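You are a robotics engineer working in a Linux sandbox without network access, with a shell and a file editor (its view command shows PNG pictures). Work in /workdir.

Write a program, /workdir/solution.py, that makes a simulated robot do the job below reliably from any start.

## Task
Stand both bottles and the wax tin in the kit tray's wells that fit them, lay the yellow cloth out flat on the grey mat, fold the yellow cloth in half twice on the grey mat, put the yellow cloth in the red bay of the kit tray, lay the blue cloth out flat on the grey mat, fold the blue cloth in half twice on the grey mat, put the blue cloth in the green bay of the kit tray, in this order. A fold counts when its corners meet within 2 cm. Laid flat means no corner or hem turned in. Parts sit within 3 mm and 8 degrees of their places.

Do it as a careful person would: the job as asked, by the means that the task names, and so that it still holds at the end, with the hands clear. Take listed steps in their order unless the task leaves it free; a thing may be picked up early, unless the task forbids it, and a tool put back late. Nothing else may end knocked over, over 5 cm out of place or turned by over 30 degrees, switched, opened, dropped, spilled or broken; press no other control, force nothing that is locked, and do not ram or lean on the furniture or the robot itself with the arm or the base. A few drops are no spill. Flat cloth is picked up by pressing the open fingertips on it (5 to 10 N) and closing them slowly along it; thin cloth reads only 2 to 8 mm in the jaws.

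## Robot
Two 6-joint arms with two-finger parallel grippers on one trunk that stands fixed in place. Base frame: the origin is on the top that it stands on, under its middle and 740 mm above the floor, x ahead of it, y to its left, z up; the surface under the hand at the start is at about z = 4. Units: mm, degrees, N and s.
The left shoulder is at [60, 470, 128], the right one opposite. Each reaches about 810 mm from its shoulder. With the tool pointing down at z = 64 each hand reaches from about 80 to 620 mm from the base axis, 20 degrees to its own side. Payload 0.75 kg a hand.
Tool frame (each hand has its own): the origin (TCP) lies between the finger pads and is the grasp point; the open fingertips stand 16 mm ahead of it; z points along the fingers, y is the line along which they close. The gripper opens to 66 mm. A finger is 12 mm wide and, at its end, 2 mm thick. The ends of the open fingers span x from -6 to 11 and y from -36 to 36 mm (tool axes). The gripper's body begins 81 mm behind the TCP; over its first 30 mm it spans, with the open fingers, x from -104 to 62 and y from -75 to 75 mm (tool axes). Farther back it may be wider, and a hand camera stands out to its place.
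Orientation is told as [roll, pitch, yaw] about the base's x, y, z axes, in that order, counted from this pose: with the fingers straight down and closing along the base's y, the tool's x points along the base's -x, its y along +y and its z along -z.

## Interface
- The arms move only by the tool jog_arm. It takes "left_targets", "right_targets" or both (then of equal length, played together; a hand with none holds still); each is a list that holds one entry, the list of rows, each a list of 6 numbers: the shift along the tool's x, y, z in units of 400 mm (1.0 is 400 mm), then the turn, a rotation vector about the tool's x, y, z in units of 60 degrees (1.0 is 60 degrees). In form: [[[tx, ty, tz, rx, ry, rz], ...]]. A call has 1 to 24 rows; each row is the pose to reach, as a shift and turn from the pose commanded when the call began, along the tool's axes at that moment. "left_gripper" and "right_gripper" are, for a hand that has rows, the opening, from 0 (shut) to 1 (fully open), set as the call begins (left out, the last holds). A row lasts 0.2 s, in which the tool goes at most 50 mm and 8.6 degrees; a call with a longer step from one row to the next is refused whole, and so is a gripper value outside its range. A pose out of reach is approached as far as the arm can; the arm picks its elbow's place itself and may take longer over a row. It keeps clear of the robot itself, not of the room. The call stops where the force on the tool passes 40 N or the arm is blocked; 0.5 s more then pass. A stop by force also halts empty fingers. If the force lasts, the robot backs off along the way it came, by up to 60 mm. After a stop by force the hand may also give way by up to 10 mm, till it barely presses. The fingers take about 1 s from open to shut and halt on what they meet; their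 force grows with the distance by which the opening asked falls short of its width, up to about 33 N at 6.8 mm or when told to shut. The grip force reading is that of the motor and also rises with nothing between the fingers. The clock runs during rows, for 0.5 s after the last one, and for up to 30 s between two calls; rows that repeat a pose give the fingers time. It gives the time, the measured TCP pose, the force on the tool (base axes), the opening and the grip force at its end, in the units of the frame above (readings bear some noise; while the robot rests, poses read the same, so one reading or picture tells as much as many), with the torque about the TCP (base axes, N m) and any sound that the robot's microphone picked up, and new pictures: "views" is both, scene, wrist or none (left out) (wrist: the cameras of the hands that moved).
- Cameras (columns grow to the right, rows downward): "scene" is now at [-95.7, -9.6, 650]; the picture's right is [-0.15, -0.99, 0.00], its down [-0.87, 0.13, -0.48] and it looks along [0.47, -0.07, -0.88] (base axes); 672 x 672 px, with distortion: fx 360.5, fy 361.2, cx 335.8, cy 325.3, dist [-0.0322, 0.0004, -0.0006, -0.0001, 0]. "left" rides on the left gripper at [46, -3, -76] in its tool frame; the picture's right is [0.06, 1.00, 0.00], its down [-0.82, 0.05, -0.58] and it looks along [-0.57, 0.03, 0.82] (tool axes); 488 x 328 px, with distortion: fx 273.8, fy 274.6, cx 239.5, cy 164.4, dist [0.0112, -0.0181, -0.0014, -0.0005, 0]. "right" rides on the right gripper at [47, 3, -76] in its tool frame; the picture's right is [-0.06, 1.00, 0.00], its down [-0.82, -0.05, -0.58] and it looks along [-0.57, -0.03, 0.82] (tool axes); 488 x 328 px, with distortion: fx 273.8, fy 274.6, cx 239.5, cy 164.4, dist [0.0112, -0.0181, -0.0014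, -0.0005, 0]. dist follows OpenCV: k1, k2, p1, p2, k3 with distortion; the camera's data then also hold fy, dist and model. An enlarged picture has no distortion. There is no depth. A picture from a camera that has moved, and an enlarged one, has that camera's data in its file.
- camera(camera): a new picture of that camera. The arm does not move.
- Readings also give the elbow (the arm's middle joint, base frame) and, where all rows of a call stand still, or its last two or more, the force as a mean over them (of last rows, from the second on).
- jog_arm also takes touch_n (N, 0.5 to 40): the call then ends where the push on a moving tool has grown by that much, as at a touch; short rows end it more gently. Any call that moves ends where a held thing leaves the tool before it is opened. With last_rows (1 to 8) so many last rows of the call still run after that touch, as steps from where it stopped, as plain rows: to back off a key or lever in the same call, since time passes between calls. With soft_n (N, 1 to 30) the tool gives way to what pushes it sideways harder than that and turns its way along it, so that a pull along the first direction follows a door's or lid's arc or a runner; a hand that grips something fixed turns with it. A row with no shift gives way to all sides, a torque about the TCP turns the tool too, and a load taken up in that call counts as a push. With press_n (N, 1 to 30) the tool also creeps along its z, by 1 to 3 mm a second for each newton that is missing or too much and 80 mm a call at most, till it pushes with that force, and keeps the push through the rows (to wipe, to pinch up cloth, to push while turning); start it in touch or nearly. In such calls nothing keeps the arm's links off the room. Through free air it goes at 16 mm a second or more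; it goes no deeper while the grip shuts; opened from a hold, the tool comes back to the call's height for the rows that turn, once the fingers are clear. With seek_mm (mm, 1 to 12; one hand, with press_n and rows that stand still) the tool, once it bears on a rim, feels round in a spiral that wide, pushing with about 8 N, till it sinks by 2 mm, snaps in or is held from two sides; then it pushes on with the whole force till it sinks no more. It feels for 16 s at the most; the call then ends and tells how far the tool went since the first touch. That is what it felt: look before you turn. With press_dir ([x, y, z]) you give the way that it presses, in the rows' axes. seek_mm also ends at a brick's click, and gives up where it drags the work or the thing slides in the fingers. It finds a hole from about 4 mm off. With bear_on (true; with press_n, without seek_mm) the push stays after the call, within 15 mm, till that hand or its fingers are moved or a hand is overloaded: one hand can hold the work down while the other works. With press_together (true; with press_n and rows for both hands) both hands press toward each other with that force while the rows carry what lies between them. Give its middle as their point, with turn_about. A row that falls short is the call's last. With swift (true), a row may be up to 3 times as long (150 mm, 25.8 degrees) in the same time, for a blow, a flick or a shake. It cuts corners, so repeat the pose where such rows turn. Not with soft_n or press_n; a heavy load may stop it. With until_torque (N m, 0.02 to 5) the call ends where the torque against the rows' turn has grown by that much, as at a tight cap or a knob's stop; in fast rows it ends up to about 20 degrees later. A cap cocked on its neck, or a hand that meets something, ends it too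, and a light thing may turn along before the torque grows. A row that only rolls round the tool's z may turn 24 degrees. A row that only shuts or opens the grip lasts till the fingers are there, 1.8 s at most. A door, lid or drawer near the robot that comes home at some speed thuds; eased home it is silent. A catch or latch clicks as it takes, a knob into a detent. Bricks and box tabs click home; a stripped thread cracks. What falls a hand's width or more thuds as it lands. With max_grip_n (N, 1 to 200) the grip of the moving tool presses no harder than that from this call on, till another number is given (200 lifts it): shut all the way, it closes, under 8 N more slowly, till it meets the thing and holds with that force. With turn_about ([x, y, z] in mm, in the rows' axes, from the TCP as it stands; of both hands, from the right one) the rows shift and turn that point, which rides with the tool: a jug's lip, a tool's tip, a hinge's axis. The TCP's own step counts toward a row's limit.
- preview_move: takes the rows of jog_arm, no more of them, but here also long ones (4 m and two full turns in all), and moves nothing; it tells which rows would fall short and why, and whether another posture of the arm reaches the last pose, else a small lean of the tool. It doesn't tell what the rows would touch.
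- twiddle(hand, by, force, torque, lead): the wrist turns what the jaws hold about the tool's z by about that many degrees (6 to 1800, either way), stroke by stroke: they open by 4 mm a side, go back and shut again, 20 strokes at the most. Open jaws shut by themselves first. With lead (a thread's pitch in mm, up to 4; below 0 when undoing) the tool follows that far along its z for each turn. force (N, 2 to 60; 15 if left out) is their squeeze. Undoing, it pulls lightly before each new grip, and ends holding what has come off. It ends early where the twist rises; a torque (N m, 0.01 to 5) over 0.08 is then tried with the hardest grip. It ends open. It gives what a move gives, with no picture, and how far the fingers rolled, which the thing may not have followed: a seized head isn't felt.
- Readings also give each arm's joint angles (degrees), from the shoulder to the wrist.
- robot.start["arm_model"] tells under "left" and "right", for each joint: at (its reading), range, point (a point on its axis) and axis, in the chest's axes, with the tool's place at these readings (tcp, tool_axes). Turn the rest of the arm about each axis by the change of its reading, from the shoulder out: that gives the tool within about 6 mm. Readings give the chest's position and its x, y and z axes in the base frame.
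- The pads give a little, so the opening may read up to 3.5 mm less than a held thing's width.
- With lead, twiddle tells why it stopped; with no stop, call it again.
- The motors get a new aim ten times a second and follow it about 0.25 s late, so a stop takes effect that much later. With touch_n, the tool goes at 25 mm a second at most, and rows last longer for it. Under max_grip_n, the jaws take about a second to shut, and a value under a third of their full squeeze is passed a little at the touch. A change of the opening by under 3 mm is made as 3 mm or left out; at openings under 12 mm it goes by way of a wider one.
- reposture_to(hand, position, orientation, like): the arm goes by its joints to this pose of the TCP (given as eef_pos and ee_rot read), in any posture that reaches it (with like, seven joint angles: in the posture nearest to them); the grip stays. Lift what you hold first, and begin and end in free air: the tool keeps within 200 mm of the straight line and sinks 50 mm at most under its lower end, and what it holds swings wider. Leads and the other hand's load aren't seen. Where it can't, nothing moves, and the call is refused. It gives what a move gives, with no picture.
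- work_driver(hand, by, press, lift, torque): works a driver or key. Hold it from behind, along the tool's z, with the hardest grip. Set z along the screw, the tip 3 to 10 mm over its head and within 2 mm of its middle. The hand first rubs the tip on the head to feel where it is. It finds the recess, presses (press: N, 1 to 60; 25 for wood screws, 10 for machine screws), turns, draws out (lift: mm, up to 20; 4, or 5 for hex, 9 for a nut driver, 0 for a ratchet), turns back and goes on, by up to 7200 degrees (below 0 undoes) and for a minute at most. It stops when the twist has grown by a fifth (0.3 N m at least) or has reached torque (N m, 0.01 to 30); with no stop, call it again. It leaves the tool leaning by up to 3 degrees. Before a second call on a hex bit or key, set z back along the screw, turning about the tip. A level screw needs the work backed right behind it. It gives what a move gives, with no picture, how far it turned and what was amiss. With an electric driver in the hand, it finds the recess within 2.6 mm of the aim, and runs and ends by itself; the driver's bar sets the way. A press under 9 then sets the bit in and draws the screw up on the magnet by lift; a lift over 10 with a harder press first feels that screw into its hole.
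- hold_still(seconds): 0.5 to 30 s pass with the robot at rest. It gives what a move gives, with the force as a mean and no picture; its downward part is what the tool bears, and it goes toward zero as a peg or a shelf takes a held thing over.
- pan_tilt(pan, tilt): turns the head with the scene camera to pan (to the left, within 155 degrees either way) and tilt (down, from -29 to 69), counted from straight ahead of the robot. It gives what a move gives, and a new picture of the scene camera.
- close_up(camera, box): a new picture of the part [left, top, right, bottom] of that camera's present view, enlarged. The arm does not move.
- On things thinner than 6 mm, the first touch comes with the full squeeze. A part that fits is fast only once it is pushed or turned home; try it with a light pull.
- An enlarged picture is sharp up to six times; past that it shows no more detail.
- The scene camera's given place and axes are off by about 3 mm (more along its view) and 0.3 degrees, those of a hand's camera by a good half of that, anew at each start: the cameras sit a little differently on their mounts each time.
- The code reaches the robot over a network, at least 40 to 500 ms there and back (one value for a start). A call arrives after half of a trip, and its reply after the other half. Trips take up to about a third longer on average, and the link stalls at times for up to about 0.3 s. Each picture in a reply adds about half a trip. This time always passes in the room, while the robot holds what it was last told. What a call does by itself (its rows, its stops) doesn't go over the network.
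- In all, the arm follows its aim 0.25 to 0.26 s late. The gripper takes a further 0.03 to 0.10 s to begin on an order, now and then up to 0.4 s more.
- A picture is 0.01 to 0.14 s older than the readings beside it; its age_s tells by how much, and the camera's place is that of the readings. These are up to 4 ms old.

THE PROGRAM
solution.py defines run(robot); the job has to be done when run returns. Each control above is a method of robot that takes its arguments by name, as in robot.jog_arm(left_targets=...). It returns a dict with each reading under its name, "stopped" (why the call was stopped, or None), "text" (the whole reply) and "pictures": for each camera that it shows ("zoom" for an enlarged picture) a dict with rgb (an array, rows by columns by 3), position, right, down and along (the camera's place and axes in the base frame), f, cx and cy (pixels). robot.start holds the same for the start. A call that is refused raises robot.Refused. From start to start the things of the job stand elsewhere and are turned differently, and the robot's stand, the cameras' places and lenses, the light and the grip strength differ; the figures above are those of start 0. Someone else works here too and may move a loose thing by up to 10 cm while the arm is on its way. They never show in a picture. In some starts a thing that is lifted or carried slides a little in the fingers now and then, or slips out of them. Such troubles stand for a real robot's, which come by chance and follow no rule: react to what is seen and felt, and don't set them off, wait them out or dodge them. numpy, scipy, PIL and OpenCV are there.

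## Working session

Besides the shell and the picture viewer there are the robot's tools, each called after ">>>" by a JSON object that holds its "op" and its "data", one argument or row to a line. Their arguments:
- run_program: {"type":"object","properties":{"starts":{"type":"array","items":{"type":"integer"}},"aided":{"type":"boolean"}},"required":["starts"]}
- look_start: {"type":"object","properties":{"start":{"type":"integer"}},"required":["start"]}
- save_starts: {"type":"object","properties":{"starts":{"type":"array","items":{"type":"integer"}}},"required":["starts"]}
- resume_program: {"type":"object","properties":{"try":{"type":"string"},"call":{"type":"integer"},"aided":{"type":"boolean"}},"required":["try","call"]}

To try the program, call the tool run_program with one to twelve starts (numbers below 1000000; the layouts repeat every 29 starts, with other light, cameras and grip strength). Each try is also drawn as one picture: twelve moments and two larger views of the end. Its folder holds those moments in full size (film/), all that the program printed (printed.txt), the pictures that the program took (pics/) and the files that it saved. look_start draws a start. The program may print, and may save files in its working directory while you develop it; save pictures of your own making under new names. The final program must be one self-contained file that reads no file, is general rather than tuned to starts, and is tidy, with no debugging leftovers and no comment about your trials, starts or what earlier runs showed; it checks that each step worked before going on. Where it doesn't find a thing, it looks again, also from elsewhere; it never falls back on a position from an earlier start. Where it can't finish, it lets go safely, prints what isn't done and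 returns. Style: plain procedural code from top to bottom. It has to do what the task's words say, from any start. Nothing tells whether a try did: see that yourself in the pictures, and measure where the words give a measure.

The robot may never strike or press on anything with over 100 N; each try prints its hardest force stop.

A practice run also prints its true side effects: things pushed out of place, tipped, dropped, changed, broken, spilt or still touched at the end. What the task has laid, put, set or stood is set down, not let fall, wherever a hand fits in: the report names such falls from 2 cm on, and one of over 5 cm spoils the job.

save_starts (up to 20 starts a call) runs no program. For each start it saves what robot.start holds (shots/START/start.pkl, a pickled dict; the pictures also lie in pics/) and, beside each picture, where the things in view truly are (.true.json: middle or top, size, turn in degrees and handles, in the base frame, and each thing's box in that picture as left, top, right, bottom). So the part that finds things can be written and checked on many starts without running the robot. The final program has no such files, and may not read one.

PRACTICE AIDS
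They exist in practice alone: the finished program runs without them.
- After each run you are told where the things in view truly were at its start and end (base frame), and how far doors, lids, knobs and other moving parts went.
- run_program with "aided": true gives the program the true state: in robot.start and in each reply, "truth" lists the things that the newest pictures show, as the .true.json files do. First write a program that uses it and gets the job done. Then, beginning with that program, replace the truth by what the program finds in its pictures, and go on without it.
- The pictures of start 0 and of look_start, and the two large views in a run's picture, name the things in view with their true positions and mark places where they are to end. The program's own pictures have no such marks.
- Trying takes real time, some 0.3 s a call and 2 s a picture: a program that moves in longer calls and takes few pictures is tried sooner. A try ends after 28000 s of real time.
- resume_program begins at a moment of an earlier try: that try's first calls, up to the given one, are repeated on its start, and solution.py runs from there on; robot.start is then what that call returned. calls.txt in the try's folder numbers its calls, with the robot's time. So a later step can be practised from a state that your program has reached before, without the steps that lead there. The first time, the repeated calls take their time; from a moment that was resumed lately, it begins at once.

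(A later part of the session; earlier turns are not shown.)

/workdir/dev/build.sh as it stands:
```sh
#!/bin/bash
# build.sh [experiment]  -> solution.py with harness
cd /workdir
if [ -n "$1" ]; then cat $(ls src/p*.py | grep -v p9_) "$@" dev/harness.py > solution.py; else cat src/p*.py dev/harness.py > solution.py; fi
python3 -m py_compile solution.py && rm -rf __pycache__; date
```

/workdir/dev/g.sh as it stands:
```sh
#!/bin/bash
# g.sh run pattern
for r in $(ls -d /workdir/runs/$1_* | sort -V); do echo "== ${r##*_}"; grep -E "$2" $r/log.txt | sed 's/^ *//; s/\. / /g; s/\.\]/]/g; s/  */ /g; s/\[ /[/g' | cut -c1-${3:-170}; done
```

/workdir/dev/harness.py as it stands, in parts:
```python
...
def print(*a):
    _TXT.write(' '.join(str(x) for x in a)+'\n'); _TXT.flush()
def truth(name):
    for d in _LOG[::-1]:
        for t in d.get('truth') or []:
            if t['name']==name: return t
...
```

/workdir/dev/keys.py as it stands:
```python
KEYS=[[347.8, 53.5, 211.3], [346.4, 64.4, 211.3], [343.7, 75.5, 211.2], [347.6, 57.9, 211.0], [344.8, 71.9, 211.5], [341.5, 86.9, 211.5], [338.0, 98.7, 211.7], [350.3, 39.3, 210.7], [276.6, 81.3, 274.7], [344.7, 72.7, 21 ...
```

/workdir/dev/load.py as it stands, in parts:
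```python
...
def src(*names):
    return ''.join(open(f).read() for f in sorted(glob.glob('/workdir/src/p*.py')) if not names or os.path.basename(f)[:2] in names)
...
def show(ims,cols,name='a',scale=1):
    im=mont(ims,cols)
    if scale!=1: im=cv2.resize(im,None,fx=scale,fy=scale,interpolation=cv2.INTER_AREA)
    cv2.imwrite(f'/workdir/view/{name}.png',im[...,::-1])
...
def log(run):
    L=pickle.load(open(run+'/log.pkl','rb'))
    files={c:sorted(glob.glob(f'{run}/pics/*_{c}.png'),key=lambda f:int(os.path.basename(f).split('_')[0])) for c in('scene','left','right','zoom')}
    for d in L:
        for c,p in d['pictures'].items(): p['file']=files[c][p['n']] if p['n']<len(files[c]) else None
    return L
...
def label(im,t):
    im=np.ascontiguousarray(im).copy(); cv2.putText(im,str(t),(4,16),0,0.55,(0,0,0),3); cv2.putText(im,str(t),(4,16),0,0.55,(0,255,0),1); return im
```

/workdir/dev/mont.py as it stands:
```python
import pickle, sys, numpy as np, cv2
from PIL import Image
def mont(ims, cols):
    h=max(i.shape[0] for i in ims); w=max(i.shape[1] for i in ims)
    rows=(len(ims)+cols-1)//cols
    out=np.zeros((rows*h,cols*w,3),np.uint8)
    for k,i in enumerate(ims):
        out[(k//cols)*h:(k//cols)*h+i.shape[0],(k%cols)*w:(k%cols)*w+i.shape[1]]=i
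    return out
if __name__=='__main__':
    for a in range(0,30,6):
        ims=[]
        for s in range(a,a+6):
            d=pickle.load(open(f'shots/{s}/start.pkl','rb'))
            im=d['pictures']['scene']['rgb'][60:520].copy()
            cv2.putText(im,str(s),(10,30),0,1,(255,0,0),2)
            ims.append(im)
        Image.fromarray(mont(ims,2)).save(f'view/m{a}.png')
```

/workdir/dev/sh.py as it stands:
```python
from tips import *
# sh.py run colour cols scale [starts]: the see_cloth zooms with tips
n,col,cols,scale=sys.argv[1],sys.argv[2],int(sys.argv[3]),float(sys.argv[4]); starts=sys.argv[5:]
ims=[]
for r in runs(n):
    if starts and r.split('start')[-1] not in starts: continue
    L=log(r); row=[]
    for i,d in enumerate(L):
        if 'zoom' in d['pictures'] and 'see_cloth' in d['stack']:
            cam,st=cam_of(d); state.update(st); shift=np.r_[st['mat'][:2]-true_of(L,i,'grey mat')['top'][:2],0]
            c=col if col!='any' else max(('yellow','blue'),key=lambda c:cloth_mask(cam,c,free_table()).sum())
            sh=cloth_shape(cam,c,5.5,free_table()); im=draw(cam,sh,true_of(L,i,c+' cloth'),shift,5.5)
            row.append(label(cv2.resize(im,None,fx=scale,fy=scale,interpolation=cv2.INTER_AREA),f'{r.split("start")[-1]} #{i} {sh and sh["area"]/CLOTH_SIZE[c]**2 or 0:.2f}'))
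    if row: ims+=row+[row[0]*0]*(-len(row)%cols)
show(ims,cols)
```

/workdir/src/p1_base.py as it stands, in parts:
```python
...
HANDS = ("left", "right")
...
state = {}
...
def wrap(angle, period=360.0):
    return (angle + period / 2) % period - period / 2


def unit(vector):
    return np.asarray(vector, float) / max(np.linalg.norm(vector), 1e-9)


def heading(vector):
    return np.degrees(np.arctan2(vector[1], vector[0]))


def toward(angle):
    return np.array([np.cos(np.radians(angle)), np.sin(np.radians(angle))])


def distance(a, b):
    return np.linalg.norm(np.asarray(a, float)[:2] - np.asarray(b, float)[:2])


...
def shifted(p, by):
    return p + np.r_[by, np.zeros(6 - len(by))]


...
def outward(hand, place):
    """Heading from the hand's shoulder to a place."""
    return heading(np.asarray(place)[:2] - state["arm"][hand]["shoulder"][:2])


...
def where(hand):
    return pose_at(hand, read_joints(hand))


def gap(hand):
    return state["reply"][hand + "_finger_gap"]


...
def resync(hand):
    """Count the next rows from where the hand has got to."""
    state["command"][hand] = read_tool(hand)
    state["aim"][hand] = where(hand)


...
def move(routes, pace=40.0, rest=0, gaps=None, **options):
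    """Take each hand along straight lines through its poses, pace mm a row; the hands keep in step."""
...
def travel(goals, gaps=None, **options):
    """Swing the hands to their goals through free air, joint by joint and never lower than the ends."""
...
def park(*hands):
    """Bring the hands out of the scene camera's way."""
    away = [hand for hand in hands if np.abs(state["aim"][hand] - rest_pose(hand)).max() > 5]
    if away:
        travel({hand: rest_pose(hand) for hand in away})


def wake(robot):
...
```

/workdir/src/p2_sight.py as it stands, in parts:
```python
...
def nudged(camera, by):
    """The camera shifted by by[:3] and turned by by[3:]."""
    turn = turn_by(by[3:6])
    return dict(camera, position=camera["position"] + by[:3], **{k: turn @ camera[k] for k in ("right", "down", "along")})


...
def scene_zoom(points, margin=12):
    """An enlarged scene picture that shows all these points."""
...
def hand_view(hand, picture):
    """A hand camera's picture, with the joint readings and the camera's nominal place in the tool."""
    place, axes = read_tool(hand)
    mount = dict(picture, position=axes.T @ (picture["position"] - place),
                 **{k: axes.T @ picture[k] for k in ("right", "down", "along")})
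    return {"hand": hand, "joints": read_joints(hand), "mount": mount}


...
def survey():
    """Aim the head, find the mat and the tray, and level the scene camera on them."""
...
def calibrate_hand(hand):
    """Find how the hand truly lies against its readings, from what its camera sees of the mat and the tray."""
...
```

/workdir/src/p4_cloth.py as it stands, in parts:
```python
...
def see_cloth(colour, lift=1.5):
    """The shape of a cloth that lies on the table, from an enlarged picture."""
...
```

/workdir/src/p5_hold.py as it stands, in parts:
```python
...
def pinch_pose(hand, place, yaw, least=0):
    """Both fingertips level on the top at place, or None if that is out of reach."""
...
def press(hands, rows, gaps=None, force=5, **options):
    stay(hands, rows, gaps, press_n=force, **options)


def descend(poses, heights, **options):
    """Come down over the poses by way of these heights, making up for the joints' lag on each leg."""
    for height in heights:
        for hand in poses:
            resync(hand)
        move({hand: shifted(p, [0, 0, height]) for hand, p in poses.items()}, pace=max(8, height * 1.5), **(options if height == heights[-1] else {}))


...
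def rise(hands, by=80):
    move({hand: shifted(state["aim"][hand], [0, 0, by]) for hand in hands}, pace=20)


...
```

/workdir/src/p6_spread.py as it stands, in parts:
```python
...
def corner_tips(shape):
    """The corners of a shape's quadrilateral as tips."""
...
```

View /workdir/view/a.png

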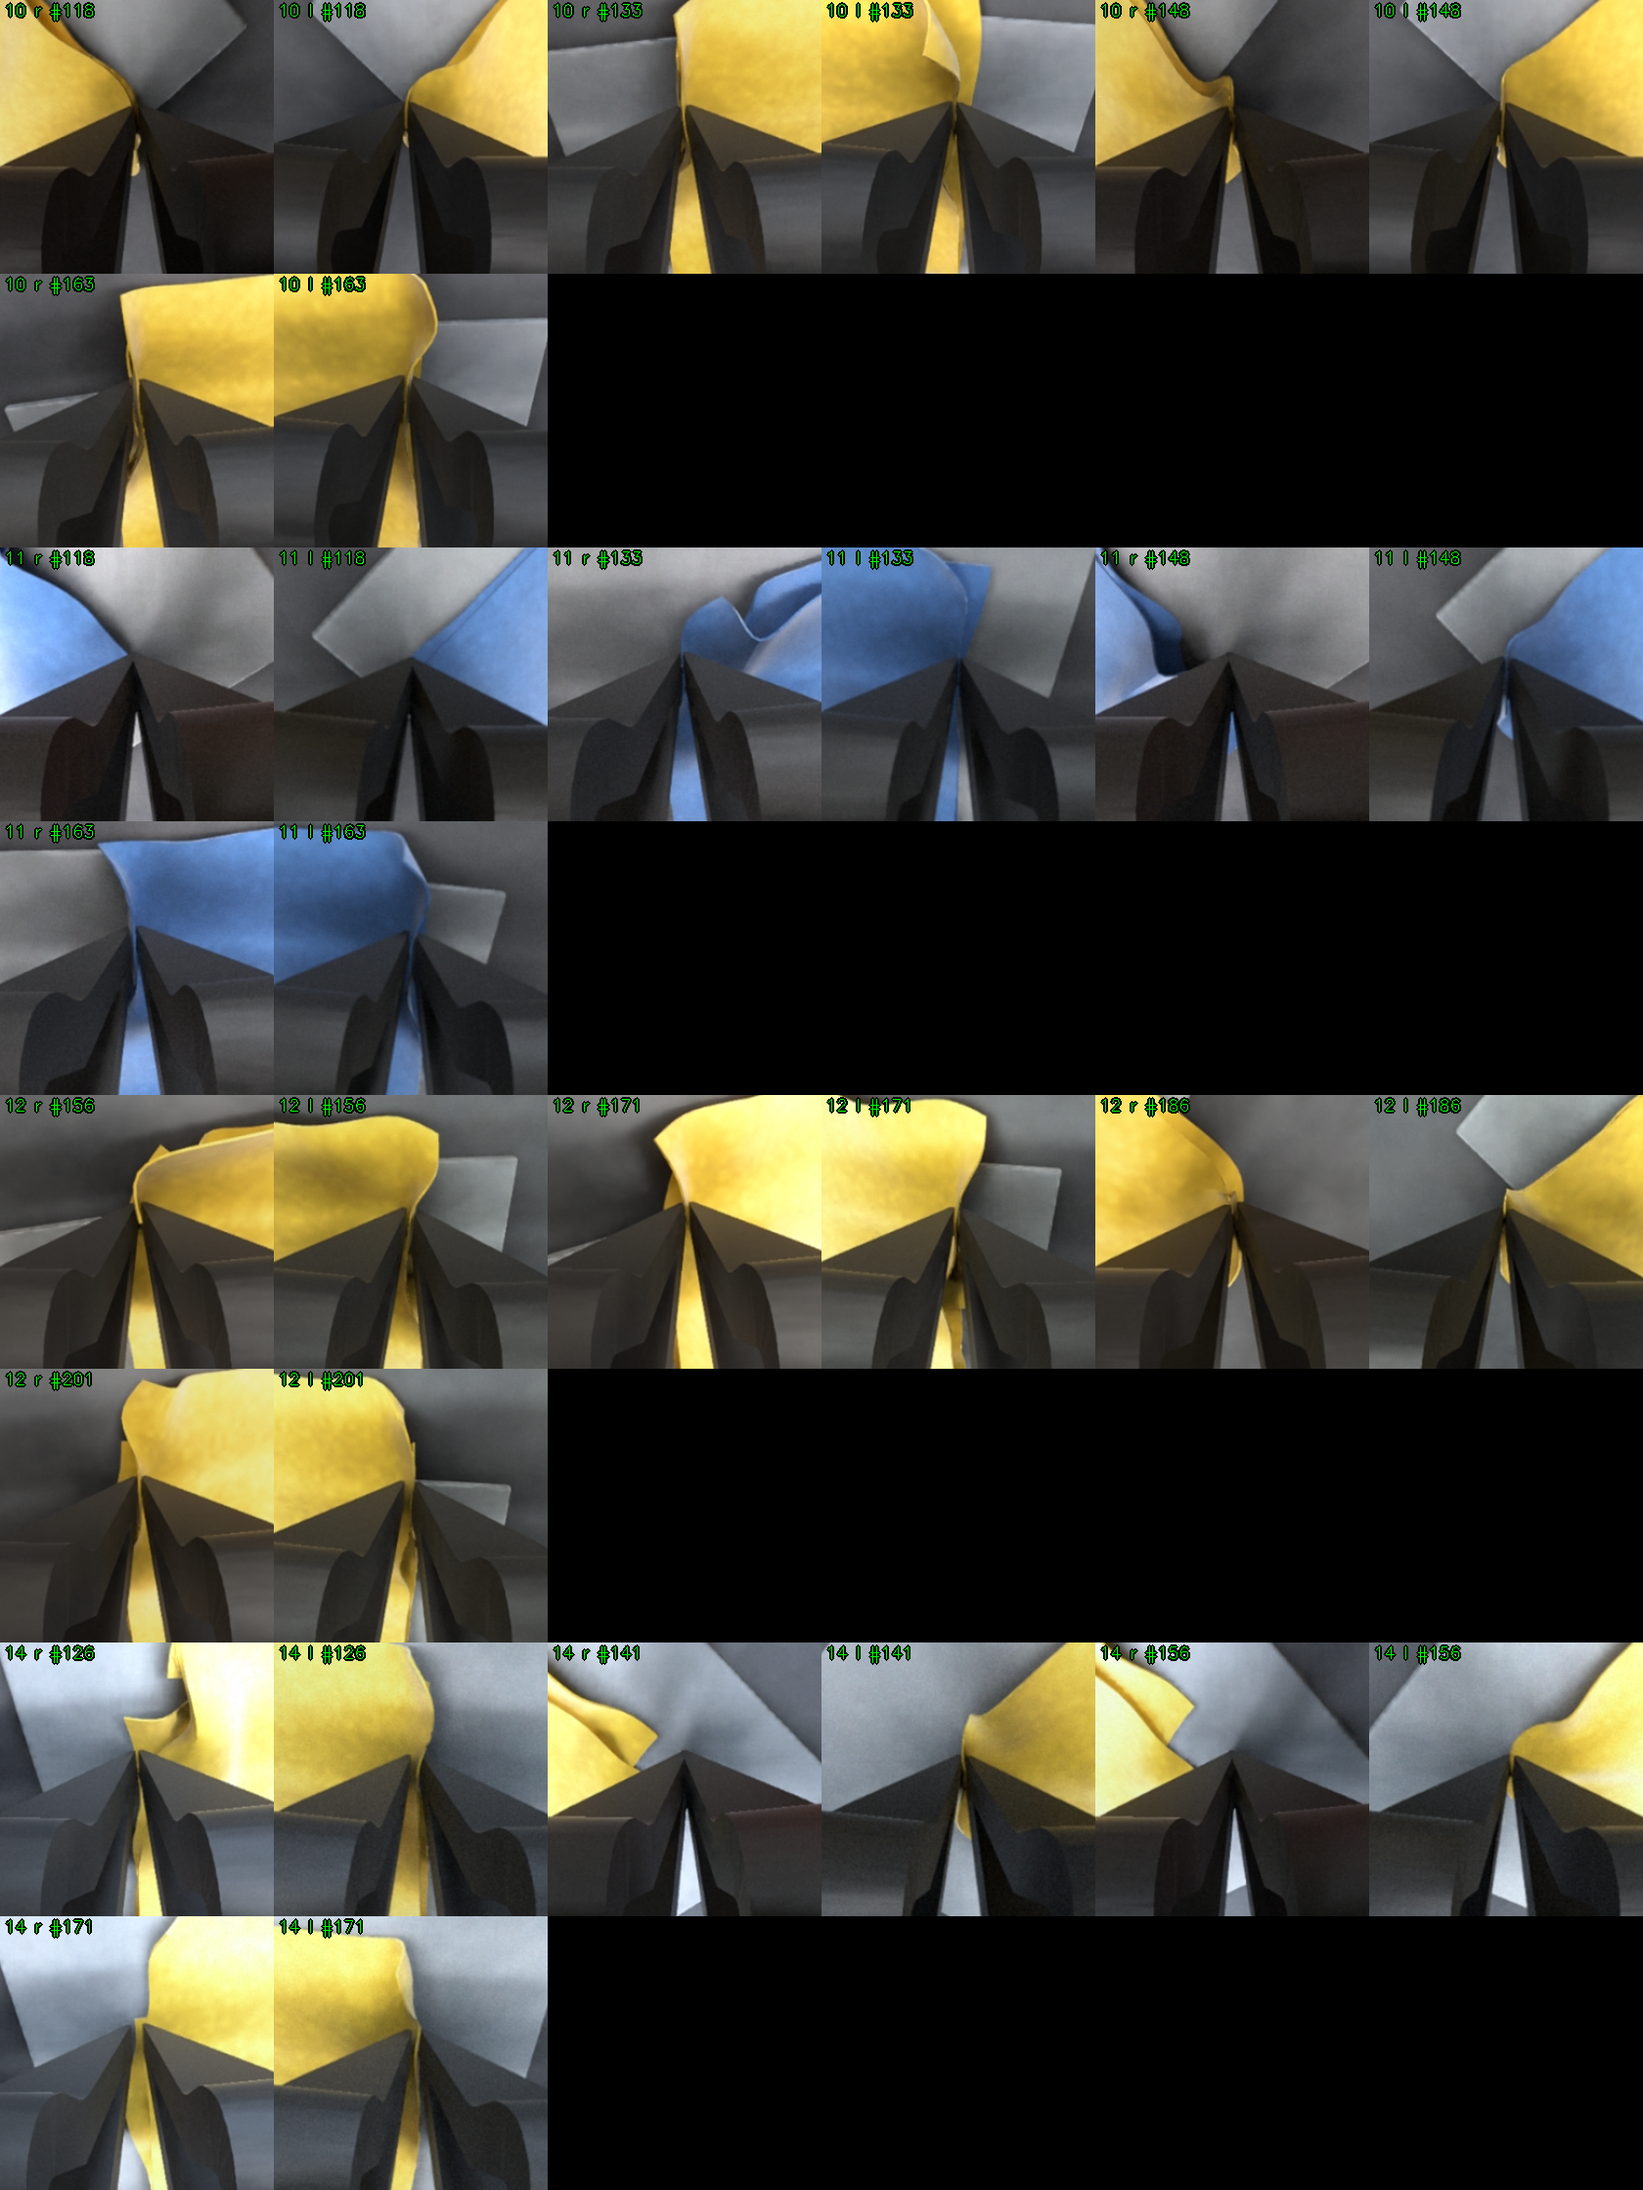

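```bash
cd /workdir; python3 dev/sh.py 13 yellow 7 0.36 8 10 12; dev/g.sh 13 "SEEN|TRIAL|IRON|CASE" 150 | sed -n 1,60p
```

```text
ls: cannot access '/workdir/runs/13_*': No such file or directory
```

View /workdir/view/a.png

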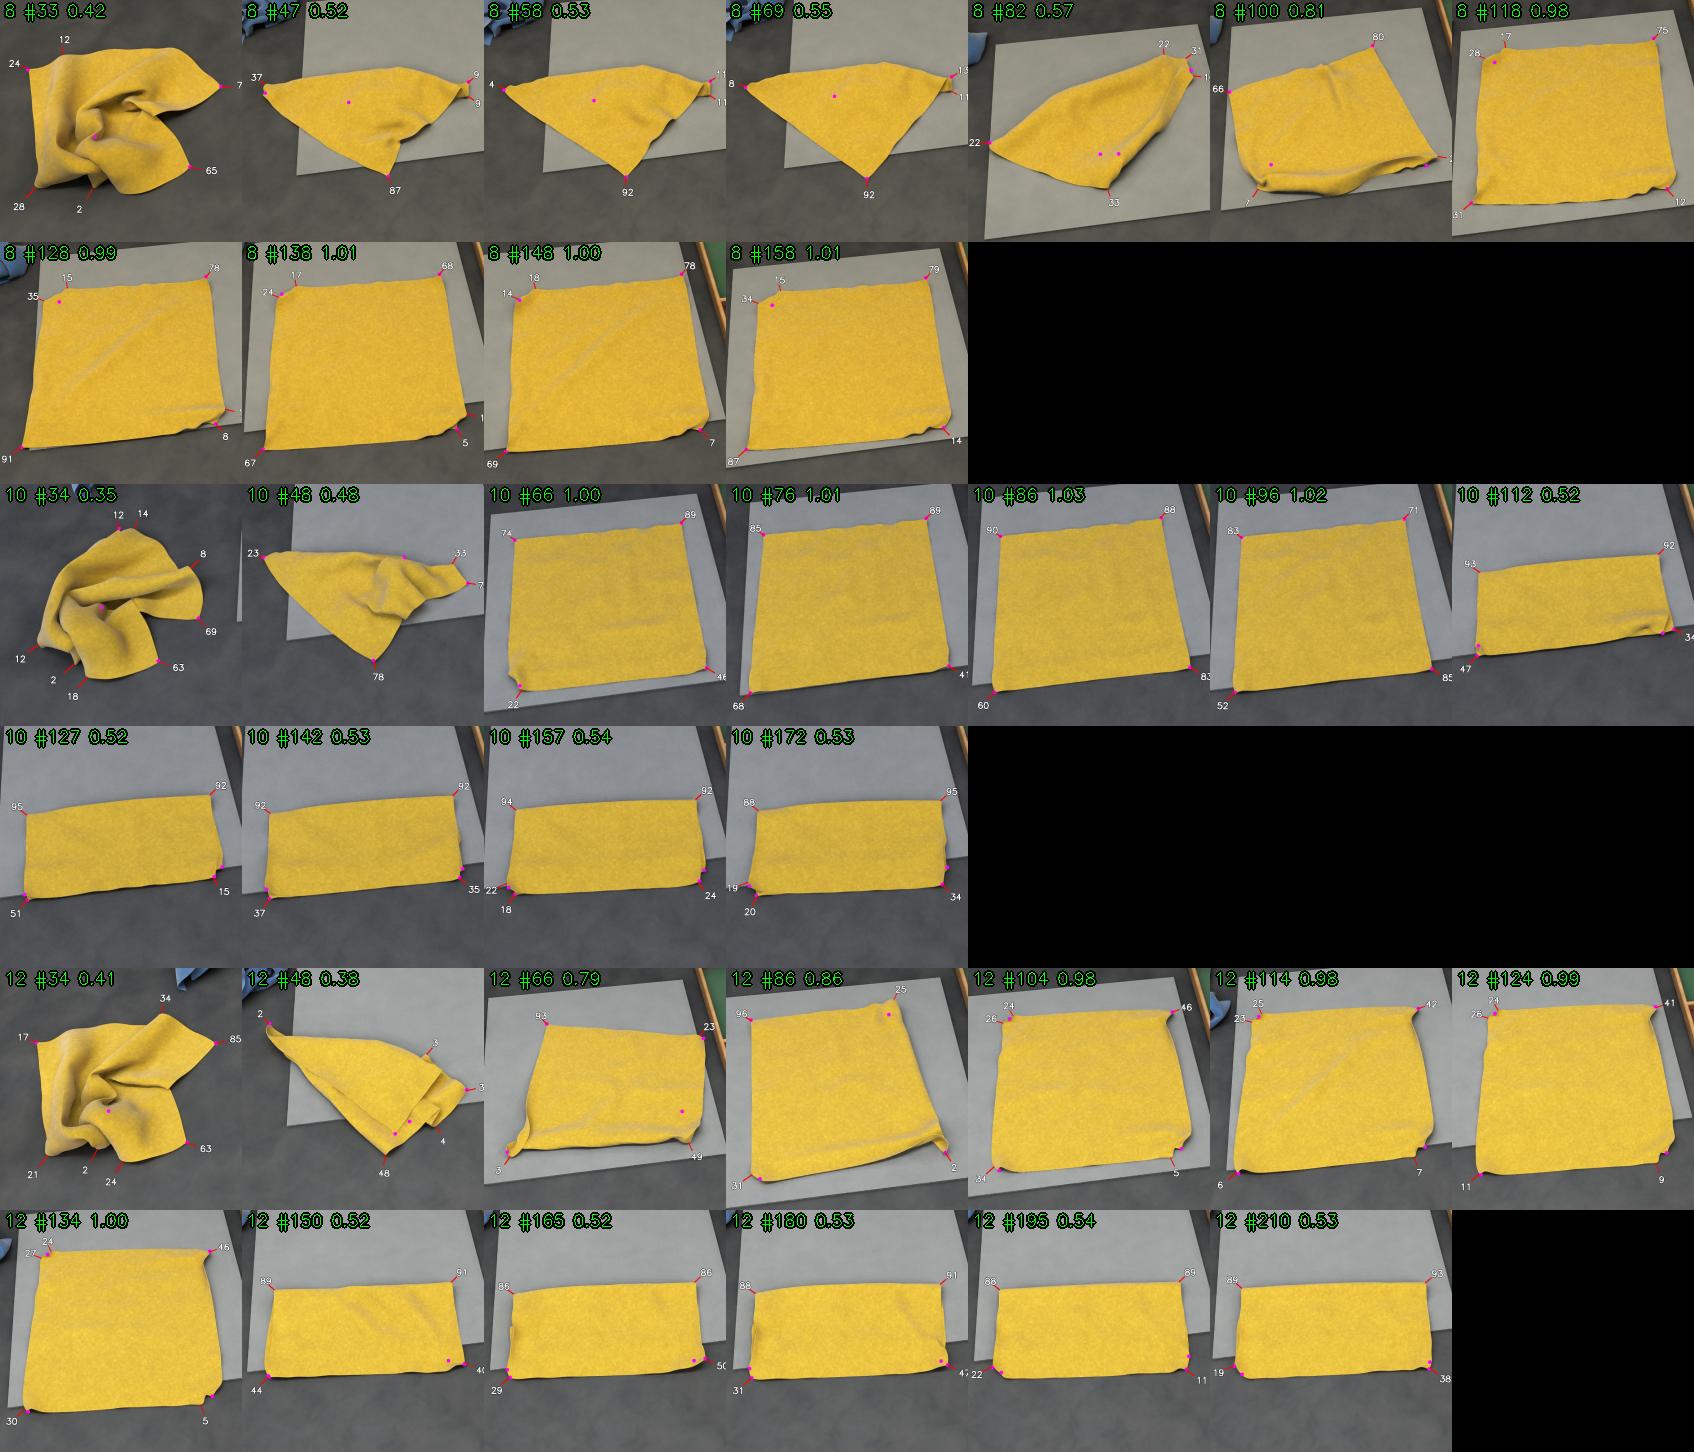

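```bash
cd /workdir; cat dev/tips.py | head -20; sed -n 108,116p runs/013_start10/log.txt | cut -c1-200; grep -n "^#11[0-2] " runs/013_start10/log.txt | cut -c1-120; sed -n 108,114p runs/013_start10/calls.txt | cut -c1-120; for s in 11 12 14; do grep -B3 -m1 layer_trial runs/013_start$s/log.txt | cut -c1-100;  grep -B5 -m1 layer_trial runs/013_start$s/log.txt | head -1| cut -c1-100; done; python3 - <<'E'
import sys; sys.path.insert(0,'dev')
from load import *
L=log('runs/013_start10')
for t in L[112]['truth']:
    print(t)
print(L[-1]['wall']-L[0]['wall'], [d.get('time') for d in L[-5:]])
E
```

```text
import sys; sys.path.insert(0,'/workdir/dev')
from load import *
exec(src())
def cam_of(d):
    st=pickle.loads(d['state']); return nudged(pic(d),st['scene error']),st
def true_of(L,i,name):
    for d in L[i::-1]:
        for t in d.get('truth') or []:
            if t['name']==name: return t
def draw(cam,sh,t,shift,z=3):
    im=cam['rgb'].copy()
    px=lambda p:tuple(int(v) for v in project(cam,np.r_[p[:2],z if len(p)<3 else p[2]]))
    if t:
        for k,c in enumerate(t['own_corners']): cv2.circle(im,px(np.array(c)+shift),5,(255,0,255),-1)
    if sh:
        for tp in sh['tips']:
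            cv2.line(im,px(tp['place']),px(tp['place']-12*tp['inward']),(255,0,0),2); q=px(tp['place']-22*tp['inward'])
            cv2.putText(im,'%d'%(100*tp['clean']),(q[0]-12,q[1]+8),0,0.8,(0,0,0),4);cv2.putText(im,'%d'%(100*tp['clean']),(q[0]-12,q[1]+8),0,0.8,(255,255,255),2)
    return im
if __name__=='__main__':
   SEEN yellow area 1.02 sides [253. 259. 254. 255.] miss [3. 2. 2. 1.] rag 2 | open 0.98 z [8. 7. 4. 9.] D [250, 250, 255, 257, 354, 361]
   IRON kind 2 corner 2 0 z 10.0 8.0 miss 1 2 off 1 1 moved [7. 4. 8. 6.] rag 2
#97 fold_across>pinch>travel  t=187.7 w=2 |l n13 [466.6 116.2  81.  -45.6  -0.9   0.8] F[-13.2, 10.5, -0.9] g29.7/0.0 |r n13 [ 477.2 -143.2   82.    42.5   17.    15.3] F[-7.8, -5.1, 1.1] g29.7/0.1
#98 fold_across>pinch>descend>move  t=188.7 w=1 |l n1 [471.4 112.2  54.1 -45.9   0.3  -0.3] F[3.4, -2.7, 3.3] g29.7/0.0 |r n1 [ 474.3 -127.4   59.3   44.1   18.4   17.2] F[1.7, 1.1, 4.6] g29.7/0.0
#99 fold_across>pinch>descend>move  t=189.7 w=1 |l n2 [473.3 115.2  33.5 -46.1  -0.    0. ] F[-10.1, 8.5, 0.6] g29.7/0.1 |r n2 [ 468.7 -130.7   39.    44.2   17.4   16.9] F[2.0, 1.9, 4.2] g29.7/0.0
#100 fold_across>pinch>descend>move  t=190.9 w=1 |l n3 [473.1 115.7  21.  -46.    0.3  -0.2] F[2.5, -2.5, 4.6] g29.7/0.2 |r n3 [ 470.2 -130.6   24.5   43.8   17.7   17. ] F[0.3, 0.7, 11.1] g29.7/0.3
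#101 fold_across>pinch>press>stay  t=192.2 w=2 |l n3 [473.2 115.6  20.8 -46.1   0.4  -0.3] F[3.4, -1.1, 9.3] g29.7/0.1 |r n3 [ 470.1 -130.7   24.4   43.8   17.7   17. ] F[2.6, 2.2, 10.1] g29.7/0.0
#102 fold_across>pinch>press>stay  t=193.6 w=3 |l n2 [464.8 106.1  20.7 -46.8   0.1  -0.6] F[-6.8, 2.1, 5.7] g1.4/28.7 |r n2 [ 464.2 -123.2   24.6   44.4   17.3   17.5] F[2.1, 5.4, 9.5] g1.6/29.1
#103 fold_across>through>move  t=197.1 w=9 |l n14 [349.5 110.2 109.8 -90.3   3.4  -4.1] F[-6.2, 3.2, -1.0] g1.4/29.0 |r n14 [ 345.6 -118.6  107.1   88.6    2.5    3.4] F[-6.5, -3.0, -1.3] g1.4/28.8
124:#110 see_cloth>park>travel  t=210.9 w=3 |l n22 [242.4 439.8 265.4 -10.4  -1.1   0. ] F[0.4, -0.7, -4.3] g14.3/0.0 |r
125:#111 see_cloth>scene_picture camera t=None w=1 scene:8
126:#112 see_cloth>scene_zoom close_up t=None w=1 zoom:9
108 203.7 s jog_arm
109 205.7 s jog_arm
110 210.9 s jog_arm
111 211.0 s camera
112 211.3 s close_up
113 216.6 s jog_arm
114 217.5 s jog_arm
#111 see_cloth>scene_picture camera t=None w=1 scene:8
#112 see_cloth>scene_zoom close_up t=None w=1 zoom:9
   SEEN blue area 0.51 sides [260. 121. 257. 134.] miss [3. 8. 0. 3.] rag 5 | open 0.51 z [ 6.  6.  
#113 layer_trial>travel  t=212.9 w=4 |l n22 [ 234.2  123.4   91.  -133.1   14.9  -13.5] F[0.3, 1.9, 
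#109 fold_across>set_down>move  t=201.8 w=4 |l n7 [ 222.5  135.7   93.  -136.    16.5  -14.7] F[1.2,
#149 see_cloth>scene_picture camera t=None w=1 scene:10
#150 see_cloth>scene_zoom close_up t=None w=1 zoom:11
   SEEN yellow area 0.52 sides [259. 134. 250. 129.] miss [8. 9. 1. 0.] rag 2 | open 0.5 z [ 2.  9. 
#151 layer_trial>travel  t=316.4 w=2 |l n12 [253.8 131.   82.3  -5.4  -0.1   0.9] F[-4.1, 7.3, 0.2] 
#147 fold_across>set_down>move  t=306.9 w=3 |l n7 [ 206.1  157.5   92.1 -140.5   15.1  -16.3] F[1.5,
#119 see_cloth>scene_picture camera t=None w=1 scene:8
#120 see_cloth>scene_zoom close_up t=None w=1 zoom:9
   SEEN yellow area 0.53 sides [253. 135. 257. 132.] miss [ 6. 13.  6.  2.] rag 2 | open 0.49 z [ 5.
#121 layer_trial>travel  t=246.7 w=2 |l n12 [320.4 101.1  96.2  -2.   -0.4 -12. ] F[-5.9, 6.9, -0.8]
#117 fold_across>set_down>move  t=237.2 w=3 |l n7 [ 272.9  118.4   98.  -135.7   16.1  -16. ] F[0.2,
{'name': 'white polish bottle', 'centre': [352.0, -521.0, 55.0], 'size': [38.0, 38.0, 110.0], 'yaw': 57.0, 'tilt': 0, 'foot_top_z': [0.0, 110.0]}
{'name': 'lemon oil bottle', 'centre': [366.0, -592.0, 43.0], 'size': [29.0, 29.0, 85.0], 'yaw': 113.0, 'tilt': 0, 'foot_top_z': [0.0, 85.0]}
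{'name': 'wax tin', 'centre': [572.0, -540.0, 17.0], 'size': [50.0, 50.0, 34.0], 'yaw': -10.0, 'tilt': 0, 'foot_top_z': [0.0, 34.0]}
{'name': 'yellow cloth', 'centre': [282.0, -10.0, 6.0], 'corners': [[350.0, 116.0, 5.0], [225.0, 116.0, 5.0], [223.0, -138.0, 12.0], [338.0, -140.0, 5.0]], 'top_z': 18.0, 'own_corners': [[220.0, -123.0, 10.0], [232.0, 112.0, 18.0], [225.0, 116.0, 5.0], [223.0, -138.0, 12.0]], 'lies_open': 0.5}
{'name': 'grey mat', 'top': [395.0, -10.0, 4.0], 'size': [330.0, 330.0], 'yaw': -90.0}
{'name': 'red bay of the kit tray', 'top': [316.0, -297.0, 5.0], 'size': [177.0, 171.0], 'yaw': -90.0}
{'name': 'blue cloth', 'centre': [519.0, 340.0, 16.0], 'corners': [[616.0, 308.0, 12.0], [614.0, 359.0, 12.0], [430.0, 366.0, 14.0], [488.0, 278.0, 14.0]], 'top_z': 51.0, 'own_corners': [[428.0, 351.0, 1.0], [500.0, 332.0, 1.0], [613.0, 303.0, 1.0], [548.0, 346.0, 26.0]], 'lies_open': 0.25}
{'name': 'green bay of the kit tray', 'top': [493.0, -297.0, 5.0], 'size': [177.0, 171.0], 'yaw': -90.0}
{'name': 'kit tray', 'centre': [405.0, -330.0, 12.0], 'size': [256.0, 360.0, 23.0], 'yaw': -90.0, 'tilt': 0, 'foot_top_z': [0.0, 23.0]}
537.7602319717407 [297.2, 299.2, 302.2, None, None]
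```

```bash
cd /workdir; cat > dev/rs.py <<'E'
import sys,base64,zlib; sys.path.insert(0,'/workdir/dev')
from load import *
# rs.py try:call ... -> dev/resume.py
exec(src('p1','p2'))
R={}
for a in sys.argv[1:]:
    name,call=a.split(':'); call=int(call); L=log('/workdir/runs/'+name)
    st=pickle.loads(L[min(call+1,len(L)-1)]['state'])
    if 'resumed' in st: st.update(st['resumed'])
    else:
        state.clear(); state.update(st,reply=L[0])
        st['mount']={h:{k:v for k,v in hand_view(h,L[0]['pictures'][h])['mount'].items() if k!='file'} for h in HANDS}
        p=[d for d in L[:call] if d['what']=='pan_tilt'][-1]['pictures']['scene']
        st['scene']=nudged({k:v for k,v in p.items() if k!='file'},st['scene error'])
    st['case']=a
    R[(L[call]['time'],L[call]['left_eef_pos'][0])]=st
blob=base64.b64encode(zlib.compress(pickle.dumps(R))).decode()
open('/workdir/dev/resume.py','w').write(f"import base64,zlib,pickle\nRESUME=pickle.loads(zlib.decompress(base64.b64decode('{blob}')))\n")
print(list(R))
E
cat > dev/common.py <<'E'
def setup(robot):
    if robot.start['time']>0:
        key=min(RESUME,key=lambda k:abs(k[0]-robot.start['time'])+abs(k[1]-robot.start['left_eef_pos'][0]))
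        state.update(RESUME[key],robot=robot,reply=robot.start); state['resumed']={k:state[k] for k in('mount','scene')}
        for h in HANDS: resync(h)
        print('   RESUMED',state['case'],key,robot.start['time']); return
    wake(robot); park(*HANDS); survey()
    for h in HANDS[::-1]: calibrate_hand(h)
    state['shift']=np.r_[state['mat'][:2]-truth('grey mat')['top'][:2],0]
def which(robot):
    key=[round(v,1) for v in robot.start['left_eef_pos']]
    return KEYS.index(key) if key in KEYS else 0
def own(colour): return np.array(truth(colour+' cloth')['own_corners'])+state['shift']
E
cat > dev/e8.py <<'E'
def pleat_trial(colour,shape,kind,width,force):
    C=corner_tips(shape); poses={}; D={}
    for h,t,far in(('left',C[0],C[3]),('right',C[1],C[2])):
        up=unit(far['place']-t['place']); d=unit(shape['corners'].mean(0)-(t['place']+far['place'])/2)
        if kind=='perp': xy=t['place']+30*up+(10+width/2)*d; close=d
        if kind=='para': xy=t['place']+(12+width/2)*up+22*d; close=up
        if kind=='diag': close=t['inward']; xy=t['place']+(20+width/2)*close
        if kind=='anti': close=toward(heading(t['inward'])+90); xy=t['place']+(16+width/2)*t['inward']
        yaw=min((heading(close)+90,heading(close)-90),key=lambda y:abs(wrap(y-outward(h,xy))))
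        poses[h]=pinch_pose(h,xy,yaw); D[h]=d
    travel({h:shifted(p,[0,0,70]) for h,p in poses.items()},dict.fromkeys(poses,width))
    descend(poses,(32,14,-2)); press(poses,3,force=force); press(poses,2,dict.fromkeys(poses,0),force=force,views='wrist')
    at={h:where(h) for h in HANDS}
    move({h:shifted(at[h],np.r_[15*D[h],60]) for h in HANDS},pace=12)
    scene_zoom(np.insert(shape['corners'],2,0,1)); c=own(colour)
    print('   TRIAL',kind,width,force,[(gap(h),sorted(int(p[2]) for p in c if distance(p,at[h])<110)) for h in HANDS])
    descend(at,(30,12,0)); press(poses,2,force=3); press(poses,3,dict.fromkeys(poses,width),force=3); rise(HANDS)
def run(robot):
    setup(robot); k=int(state['case'].split(':')[0].split('start')[1]); colour=('yellow','blue')[k%2]
    V=[('para',40,8),('perp',40,8),('diag',30,8),('anti',40,8),('para',64,8),('perp',64,8),('para',40,18),('perp',30,18)]
    for v in V:
        shape=see_cloth(colour,3)
        pleat_trial(colour,shape,*v)
    see_cloth(colour,3)
E
python3 dev/rs.py 013_start10:110 013_start11:110 013_start12:148 013_start14:118; dev/build.sh dev/keys.py dev/resume.py dev/common.py dev/e8.py
```

```text
[(210.9, 239.2), (207.1, 241.7), (312.4, 241.4), (242.5, 236.6)]
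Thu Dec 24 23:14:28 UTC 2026
```

>>> {"op": "resume_program", "data": {
  "try": "013_start10",
  "call": 110,
  "aided": true
}}

```text
start 10: the program ran to its end; ended at 433 s after 139 calls; force stops 2, the hardest at 51 N; side effects: none; picture: runs/014_start10/film.png
truly, at the start (base frame, mm): white polish bottle middle [352.0, -521.0, 55.0], turned 57.0 degrees; lemon oil bottle middle [366.0, -592.0, 43.0], turned 113.0 degrees; wax tin middle [572.0, -540.0, 17.0], turned -10.0 degrees; yellow cloth middle [265.0, 297.0, 19.0], its own corners [[269.0, 308.0, 1.0], [197.0, 236.0, 1.0], [241.0, 198.0, 1.0], [374.0, 306.0, 3.0]], 33% lying open; grey mat top [395.0, -10.0, 4.0], turned -90.0 degrees; red bay of the kit tray top [316.0, -297.0, 5.0], turned -90.0 degrees; blue cloth middle [519.0, 340.0, 16.0], its own corners [[428.0, 351.0, 1.0], [500.0, 332.0, 1.0], [613.0, 303.0, 1.0], [548.0, 346.0, 26.0]], 25% lying open; green bay of the kit tray top [493.0, -297.0, 5.0], turned -90.0 degrees; kit tray middle [405.0, -330.0, 12.0], turned -90.0 degrees
truly, at the end (base frame, mm): white polish bottle middle [352.0, -521.0, 55.0], turned 57.0 degrees; lemon oil bottle middle [366.0, -592.0, 43.0], turned 113.0 degrees; wax tin middle [572.0, -540.0, 17.0], turned -10.0 degrees; yellow cloth middle [273.0, -8.0, 11.0], its own corners [[291.0, -121.0, 5.0], [242.0, 78.0, 8.0], [285.0, 119.0, 24.0], [252.0, -122.0, 5.0]], 29% lying open; grey mat top [395.0, -10.0, 4.0], turned -90.0 degrees; red bay of the kit tray top [316.0, -297.0, 5.0], turned -90.0 degrees; blue cloth middle [519.0, 340.0, 16.0], its own corners [[428.0, 351.0, 1.0], [500.0, 332.0, 1.0], [613.0, 303.0, 1.0], [548.0, 346.0, 26.0]], 25% lying open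; green bay of the kit tray top [493.0, -297.0, 5.0], turned -90.0 degrees; kit tray middle [405.0, -330.0, 12.0], turned -90.0 degrees
```

>>> {"op": "resume_program", "data": {
  "try": "013_start11",
  "call": 110,
  "aided": true
}}

```text
start 11: the program ran to its end; ended at 433 s after 139 calls; force stops 1, the hardest at 43 N; side effects: none; picture: runs/015_start11/film.png
truly, at the start (base frame, mm): white polish bottle middle [486.0, -515.0, 55.0], turned 177.0 degrees; lemon oil bottle middle [530.0, -587.0, 43.0], turned -125.0 degrees; wax tin middle [355.0, -547.0, 17.0], turned -103.0 degrees; yellow cloth middle [278.0, 325.0, 15.0], its own corners [[269.0, 328.0, 1.0], [242.0, 234.0, 1.0], [299.0, 216.0, 1.0], [360.0, 433.0, 6.0]], 41% lying open; grey mat top [395.0, -10.0, 4.0], turned -90.0 degrees; red bay of the kit tray top [316.0, -297.0, 5.0], turned -90.0 degrees; blue cloth middle [565.0, 263.0, 14.0], its own corners [[470.0, 273.0, 1.0], [545.0, 260.0, 1.0], [678.0, 267.0, 1.0], [615.0, 357.0, 1.0]], 30% lying open; green bay of the kit tray top [493.0, -297.0, 5.0], turned -90.0 degrees; kit tray middle [405.0, -330.0, 12.0], turned -90.0 degrees
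truly, at the end (base frame, mm): white polish bottle middle [486.0, -515.0, 55.0], turned 177.0 degrees; lemon oil bottle middle [530.0, -587.0, 43.0], turned -125.0 degrees; wax tin middle [355.0, -547.0, 17.0], turned -103.0 degrees; yellow cloth middle [278.0, 325.0, 15.0], its own corners [[269.0, 328.0, 1.0], [242.0, 234.0, 1.0], [299.0, 216.0, 1.0], [360.0, 433.0, 6.0]], 41% lying open; grey mat top [395.0, -10.0, 4.0], turned -90.0 degrees; red bay of the kit tray top [316.0, -297.0, 5.0], turned -90.0 degrees; blue cloth middle [301.0, 5.0, 11.0], its own corners [[265.0, 121.0, 18.0], [319.0, -76.0, 5.0], [243.0, -118.0, 5.0], [256.0, 99.0, 7.0]], 39% lying open; green bay of the kit tray top [493.0, -297.0, 5.0], turned -90.0 degrees; kit tray middle [405.0, -330.0, 12.0], turned -90.0 degrees
```

```bash
cd /workdir; ls -lat --time-style=full-iso runs | head -5
```

```text
total 208
drwxr-xr-x  4 agent agent 4096 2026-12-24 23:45:03.024329289 +0000 015_start11
drwxr-xr-x 52 agent agent 4096 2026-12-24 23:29:17.376329289 +0000 .
drwxr-xr-x  4 agent agent 4096 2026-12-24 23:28:41.548329289 +0000 014_start10
drwxr-xr-x  9 agent agent 4096 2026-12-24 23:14:28.464329289 +0000 ..
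```

```bash
cd /workdir; dev/g.sh 014 "SEEN|TRIAL|STOP" 190; dev/g.sh 015 "SEEN|TRIAL|STOP" 190; cat > dev/q.py <<'E'
import sys,glob,cv2; sys.path.insert(0,'/workdir/dev')
from load import *
# q.py dir kinds first cols size [last]: pictures by file order
d,kinds,first,cols,S=sys.argv[1],sys.argv[2].split(','),int(sys.argv[3]),int(sys.argv[4]),int(sys.argv[5]); last=int(sys.argv[6]) if len(sys.argv)>6 else 999
ims=[]
for f in sorted(glob.glob(f'/workdir/runs/{d}/pics/*.png'),key=lambda f:int(os.path.basename(f).split('_')[0])):
    n,k=os.path.basename(f)[:-4].split('_')[:2]
    if k in kinds and first<=int(n)<=last:
        im=cv2.imread(f)[...,::-1]; im=im if k in('zoom','scene') else im[0:260,110:370]
        ims.append(label(cv2.resize(im,(S,S),interpolation=cv2.INTER_AREA),n))
show(ims,cols)
E
ls runs/014_start10/pics/*.png | head -8; python3 dev/q.py 014_start10 zoom,left,right 0 8 210
```

```text
== start10
SEEN yellow area 0.52 sides [257 126 256 133] miss [5 3 3 5] rag 4 | open 0.5 z [10 18 5 12] D [15, 15, 235, 239, 250, 254]
#7 pleat_trial>descend>move t=219.1 w=4 |l n3 [264.5 105.4 22.2 -90 -0 -0.1] F[-0.7, 1.3, 0.8] g40.2/0.1 |r n3 [266.5 -123.2 23 88.5 -0.2 -0.7] F[1.9, 3.2, 1.9] g40.5/0.0 STOP stopped in row
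TRIAL para 40 8 [(2.3, [4, 29]), (2.3, [11, 14])]
SEEN yellow area 0.51 sides [257 130 257 128] miss [3 1 6 4] rag 3 | open 0.5 z [6 5 4 11] D [53, 55, 229, 241, 252, 253]
TRIAL perp 40 8 [(1.8, [50, 56]), (1.8, [9, 33])]
SEEN yellow area 0.48 sides [259 133 258 112] miss [7 12 6 5] rag 9 | open 0.47 z [6 5 10 9] D [57, 60, 218, 219, 237, 251]
#44 pleat_trial>move t=285.3 w=4 |l n6 [249.1 91.5 37.7 -135.8 -0.8 1.6] F[0.2, -0.3, 0.3] g0.0/0.0 |r n6 [246.6 -110.7 37.3 134.5 -1 -1.7] F[0.5, 2.7, 0.9] g0.0/0.1 STOP stopped in row 4 (l
TRIAL diag 30 8 [(0.0, [6, 7]), (0.0, [6, 10])]
SEEN yellow area 0.49 sides [264 134 256 110] miss [3 12 6 4] rag 10 | open 0.47 z [6 5 6 11] D [62, 64, 221, 225, 246, 265]
TRIAL anti 40 8 [(2.3, [40, 64]), (0.0, [6, 10])]
SEEN yellow area 0.48 sides [256 134 257 110] miss [1 16 6 11] rag 12 | open 0.45 z [5 10 13 9] D [59, 72, 217, 236, 242, 275]
#75 pleat_trial>descend>move t=331.1 w=3 |l n3 [286.6 108.6 21.5 -88.7 -0.2 0.9] F[0.1, -1.8, 2.7] g63.9/0.0 |r n3 [276.1 -120.8 22.9 88.2 0.2 -0 ] F[1.8, 2.0, 1.3] g63.7/0.0 STOP stopped in
TRIAL para 64 8 [(2.5, [11, 58]), (2.5, [24, 59])]
SEEN yellow area 0.31 sides [255 74 254 81] miss [13 11 7 0] rag 10 | open 0.32 z [5 16 6 5] D [19, 44, 209, 223, 250, 263]
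TRIAL perp 64 8 [(2.8, [35, 53]), (3.0, [20, 25])]
SEEN yellow area 0.30 sides [234 68 242 104] miss [7 10 8 21] rag 15 | open 0.3 z [5 5 8 5] D [24, 57, 205, 218, 251, 261]
TRIAL para 40 18 [(2.3, [7, 35]), (3.0, [5, 29])]
SEEN yellow area 0.29 sides [222 66 253 92] miss [3 3 12 14] rag 13 | open 0.29 z [10 10 10 5] D [40, 54, 205, 221, 249, 259]
TRIAL perp 30 18 [(2.5, [32, 63]), (2.1, [5, 21])]
SEEN yellow area 0.28 sides [196 73 255 97] miss [0 6 12 16] rag 11 | open 0.29 z [5 8 24 5] D [39, 62, 200, 205, 241, 244]
== start11
SEEN blue area 0.51 sides [260 121 257 134] miss [3 8 0 3] rag 5 | open 0.51 z [6 6 8 13] D [17, 37, 216, 231, 244, 260]
#10 pleat_trial>move t=224.4 w=8 |l n6 [281.5 110.2 57.7 -87.3 -0.7 1.7] F[0.0, -0.2, 3.7] g2.2/3.2 |r n6 [294.3 -121.9 56.5 91.4 -0.8 -2.3] F[1.5, 1.4, 2.6] g2.9/33.3 STOP stopped in row 6 
TRIAL para 40 8 [(2.2, [6, 26]), (2.9, [20, 30])]
SEEN blue area 0.47 sides [249 105 258 136] miss [3 0 8 6] rag 6 | open 0.46 z [6 5 5 8] D [22, 49, 201, 219, 232, 248]
TRIAL perp 40 8 [(2.2, [6, 41]), (2.2, [34, 38])]
SEEN blue area 0.48 sides [240 110 261 137] miss [4 3 4 7] rag 3 | open 0.47 z [7 5 5 6] D [21, 42, 200, 218, 226, 242]
TRIAL diag 30 8 [(2.2, [8, 59]), (1.1, [5, 22])]
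SEEN blue area 0.48 sides [249 115 257 129] miss [3 4 4 5] rag 4 | open 0.48 z [10 5 5 10] D [23, 45, 201, 221, 221, 238]
TRIAL anti 40 8 [(2.9, [11, 48]), (2.9, [37, 55])]
SEEN blue area 0.48 sides [242 118 265 126] miss [5 2 15 6] rag 11 | open 0.45 z [9 5 6 9] D [18, 43, 194, 212, 220, 237]
#75 pleat_trial>descend>move t=327.5 w=4 |l n3 [281.1 103.1 21.3 -81.6 0.3 -0.3] F[-1.2, 2.2, 0.4] g63.7/0.1 |r n3 [303.2 -120.6 21.6 83.1 0.2 -0.8] F[-3.5, -4.6, 2.1] g63.4/0.0 STOP stopped
TRIAL para 64 8 [(2.9, [28, 36]), (2.2, [10, 11])]
SEEN blue area 0.34 sides [246 87 250 87] miss [4 2 2 14] rag 15 | open 0.35 z [5 5 5 6] D [35, 67, 167, 202, 216, 251]
TRIAL perp 64 8 [(1.8, [10, 29]), (7.2, [30, 40])]
SEEN blue area 0.37 sides [223 115 254 86] miss [2 6 17 3] rag 8 | open 0.37 z [16 8 5 7] D [22, 76, 184, 204, 218, 238]
#108 pleat_trial>descend>move t=381.8 w=1 |l n2 [306.4 116.8 48.7 -72 -0.1 1.1] F[-1.4, 1.3, -4.0] g40.0/0.1 |r n2 [311.9 -110.7 48.1 79.4 0.3 -0.8] F[-1.3, -3.8, -4.1] g39.6/0.1 STOP stoppe
TRIAL para 40 18 [(2.2, [12, 12]), (2.2, [5, 5])]
SEEN blue area 0.38 sides [240 113 232 98] miss [8 5 10 15] rag 10 | open 0.37 z [19 5 5 8] D [29, 87, 181, 209, 217, 242]
TRIAL perp 30 18 [(2.5, [37, 38]), (1.4, [5, 20])]
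SEEN blue area 0.39 sides [229 107 248 103] miss [10 3 11 15] rag 11 | open 0.39 z [18 5 5 7] D [26, 87, 186, 205, 217, 240]
runs/014_start10/pics/140_scene.png
runs/014_start10/pics/141_zoom.png
runs/014_start10/pics/147_left.png
runs/014_start10/pics/147_right.png
runs/014_start10/pics/150_zoom.png
runs/014_start10/pics/159_scene.png
runs/014_start10/pics/160_zoom.png
runs/014_start10/pics/166_left.png
```

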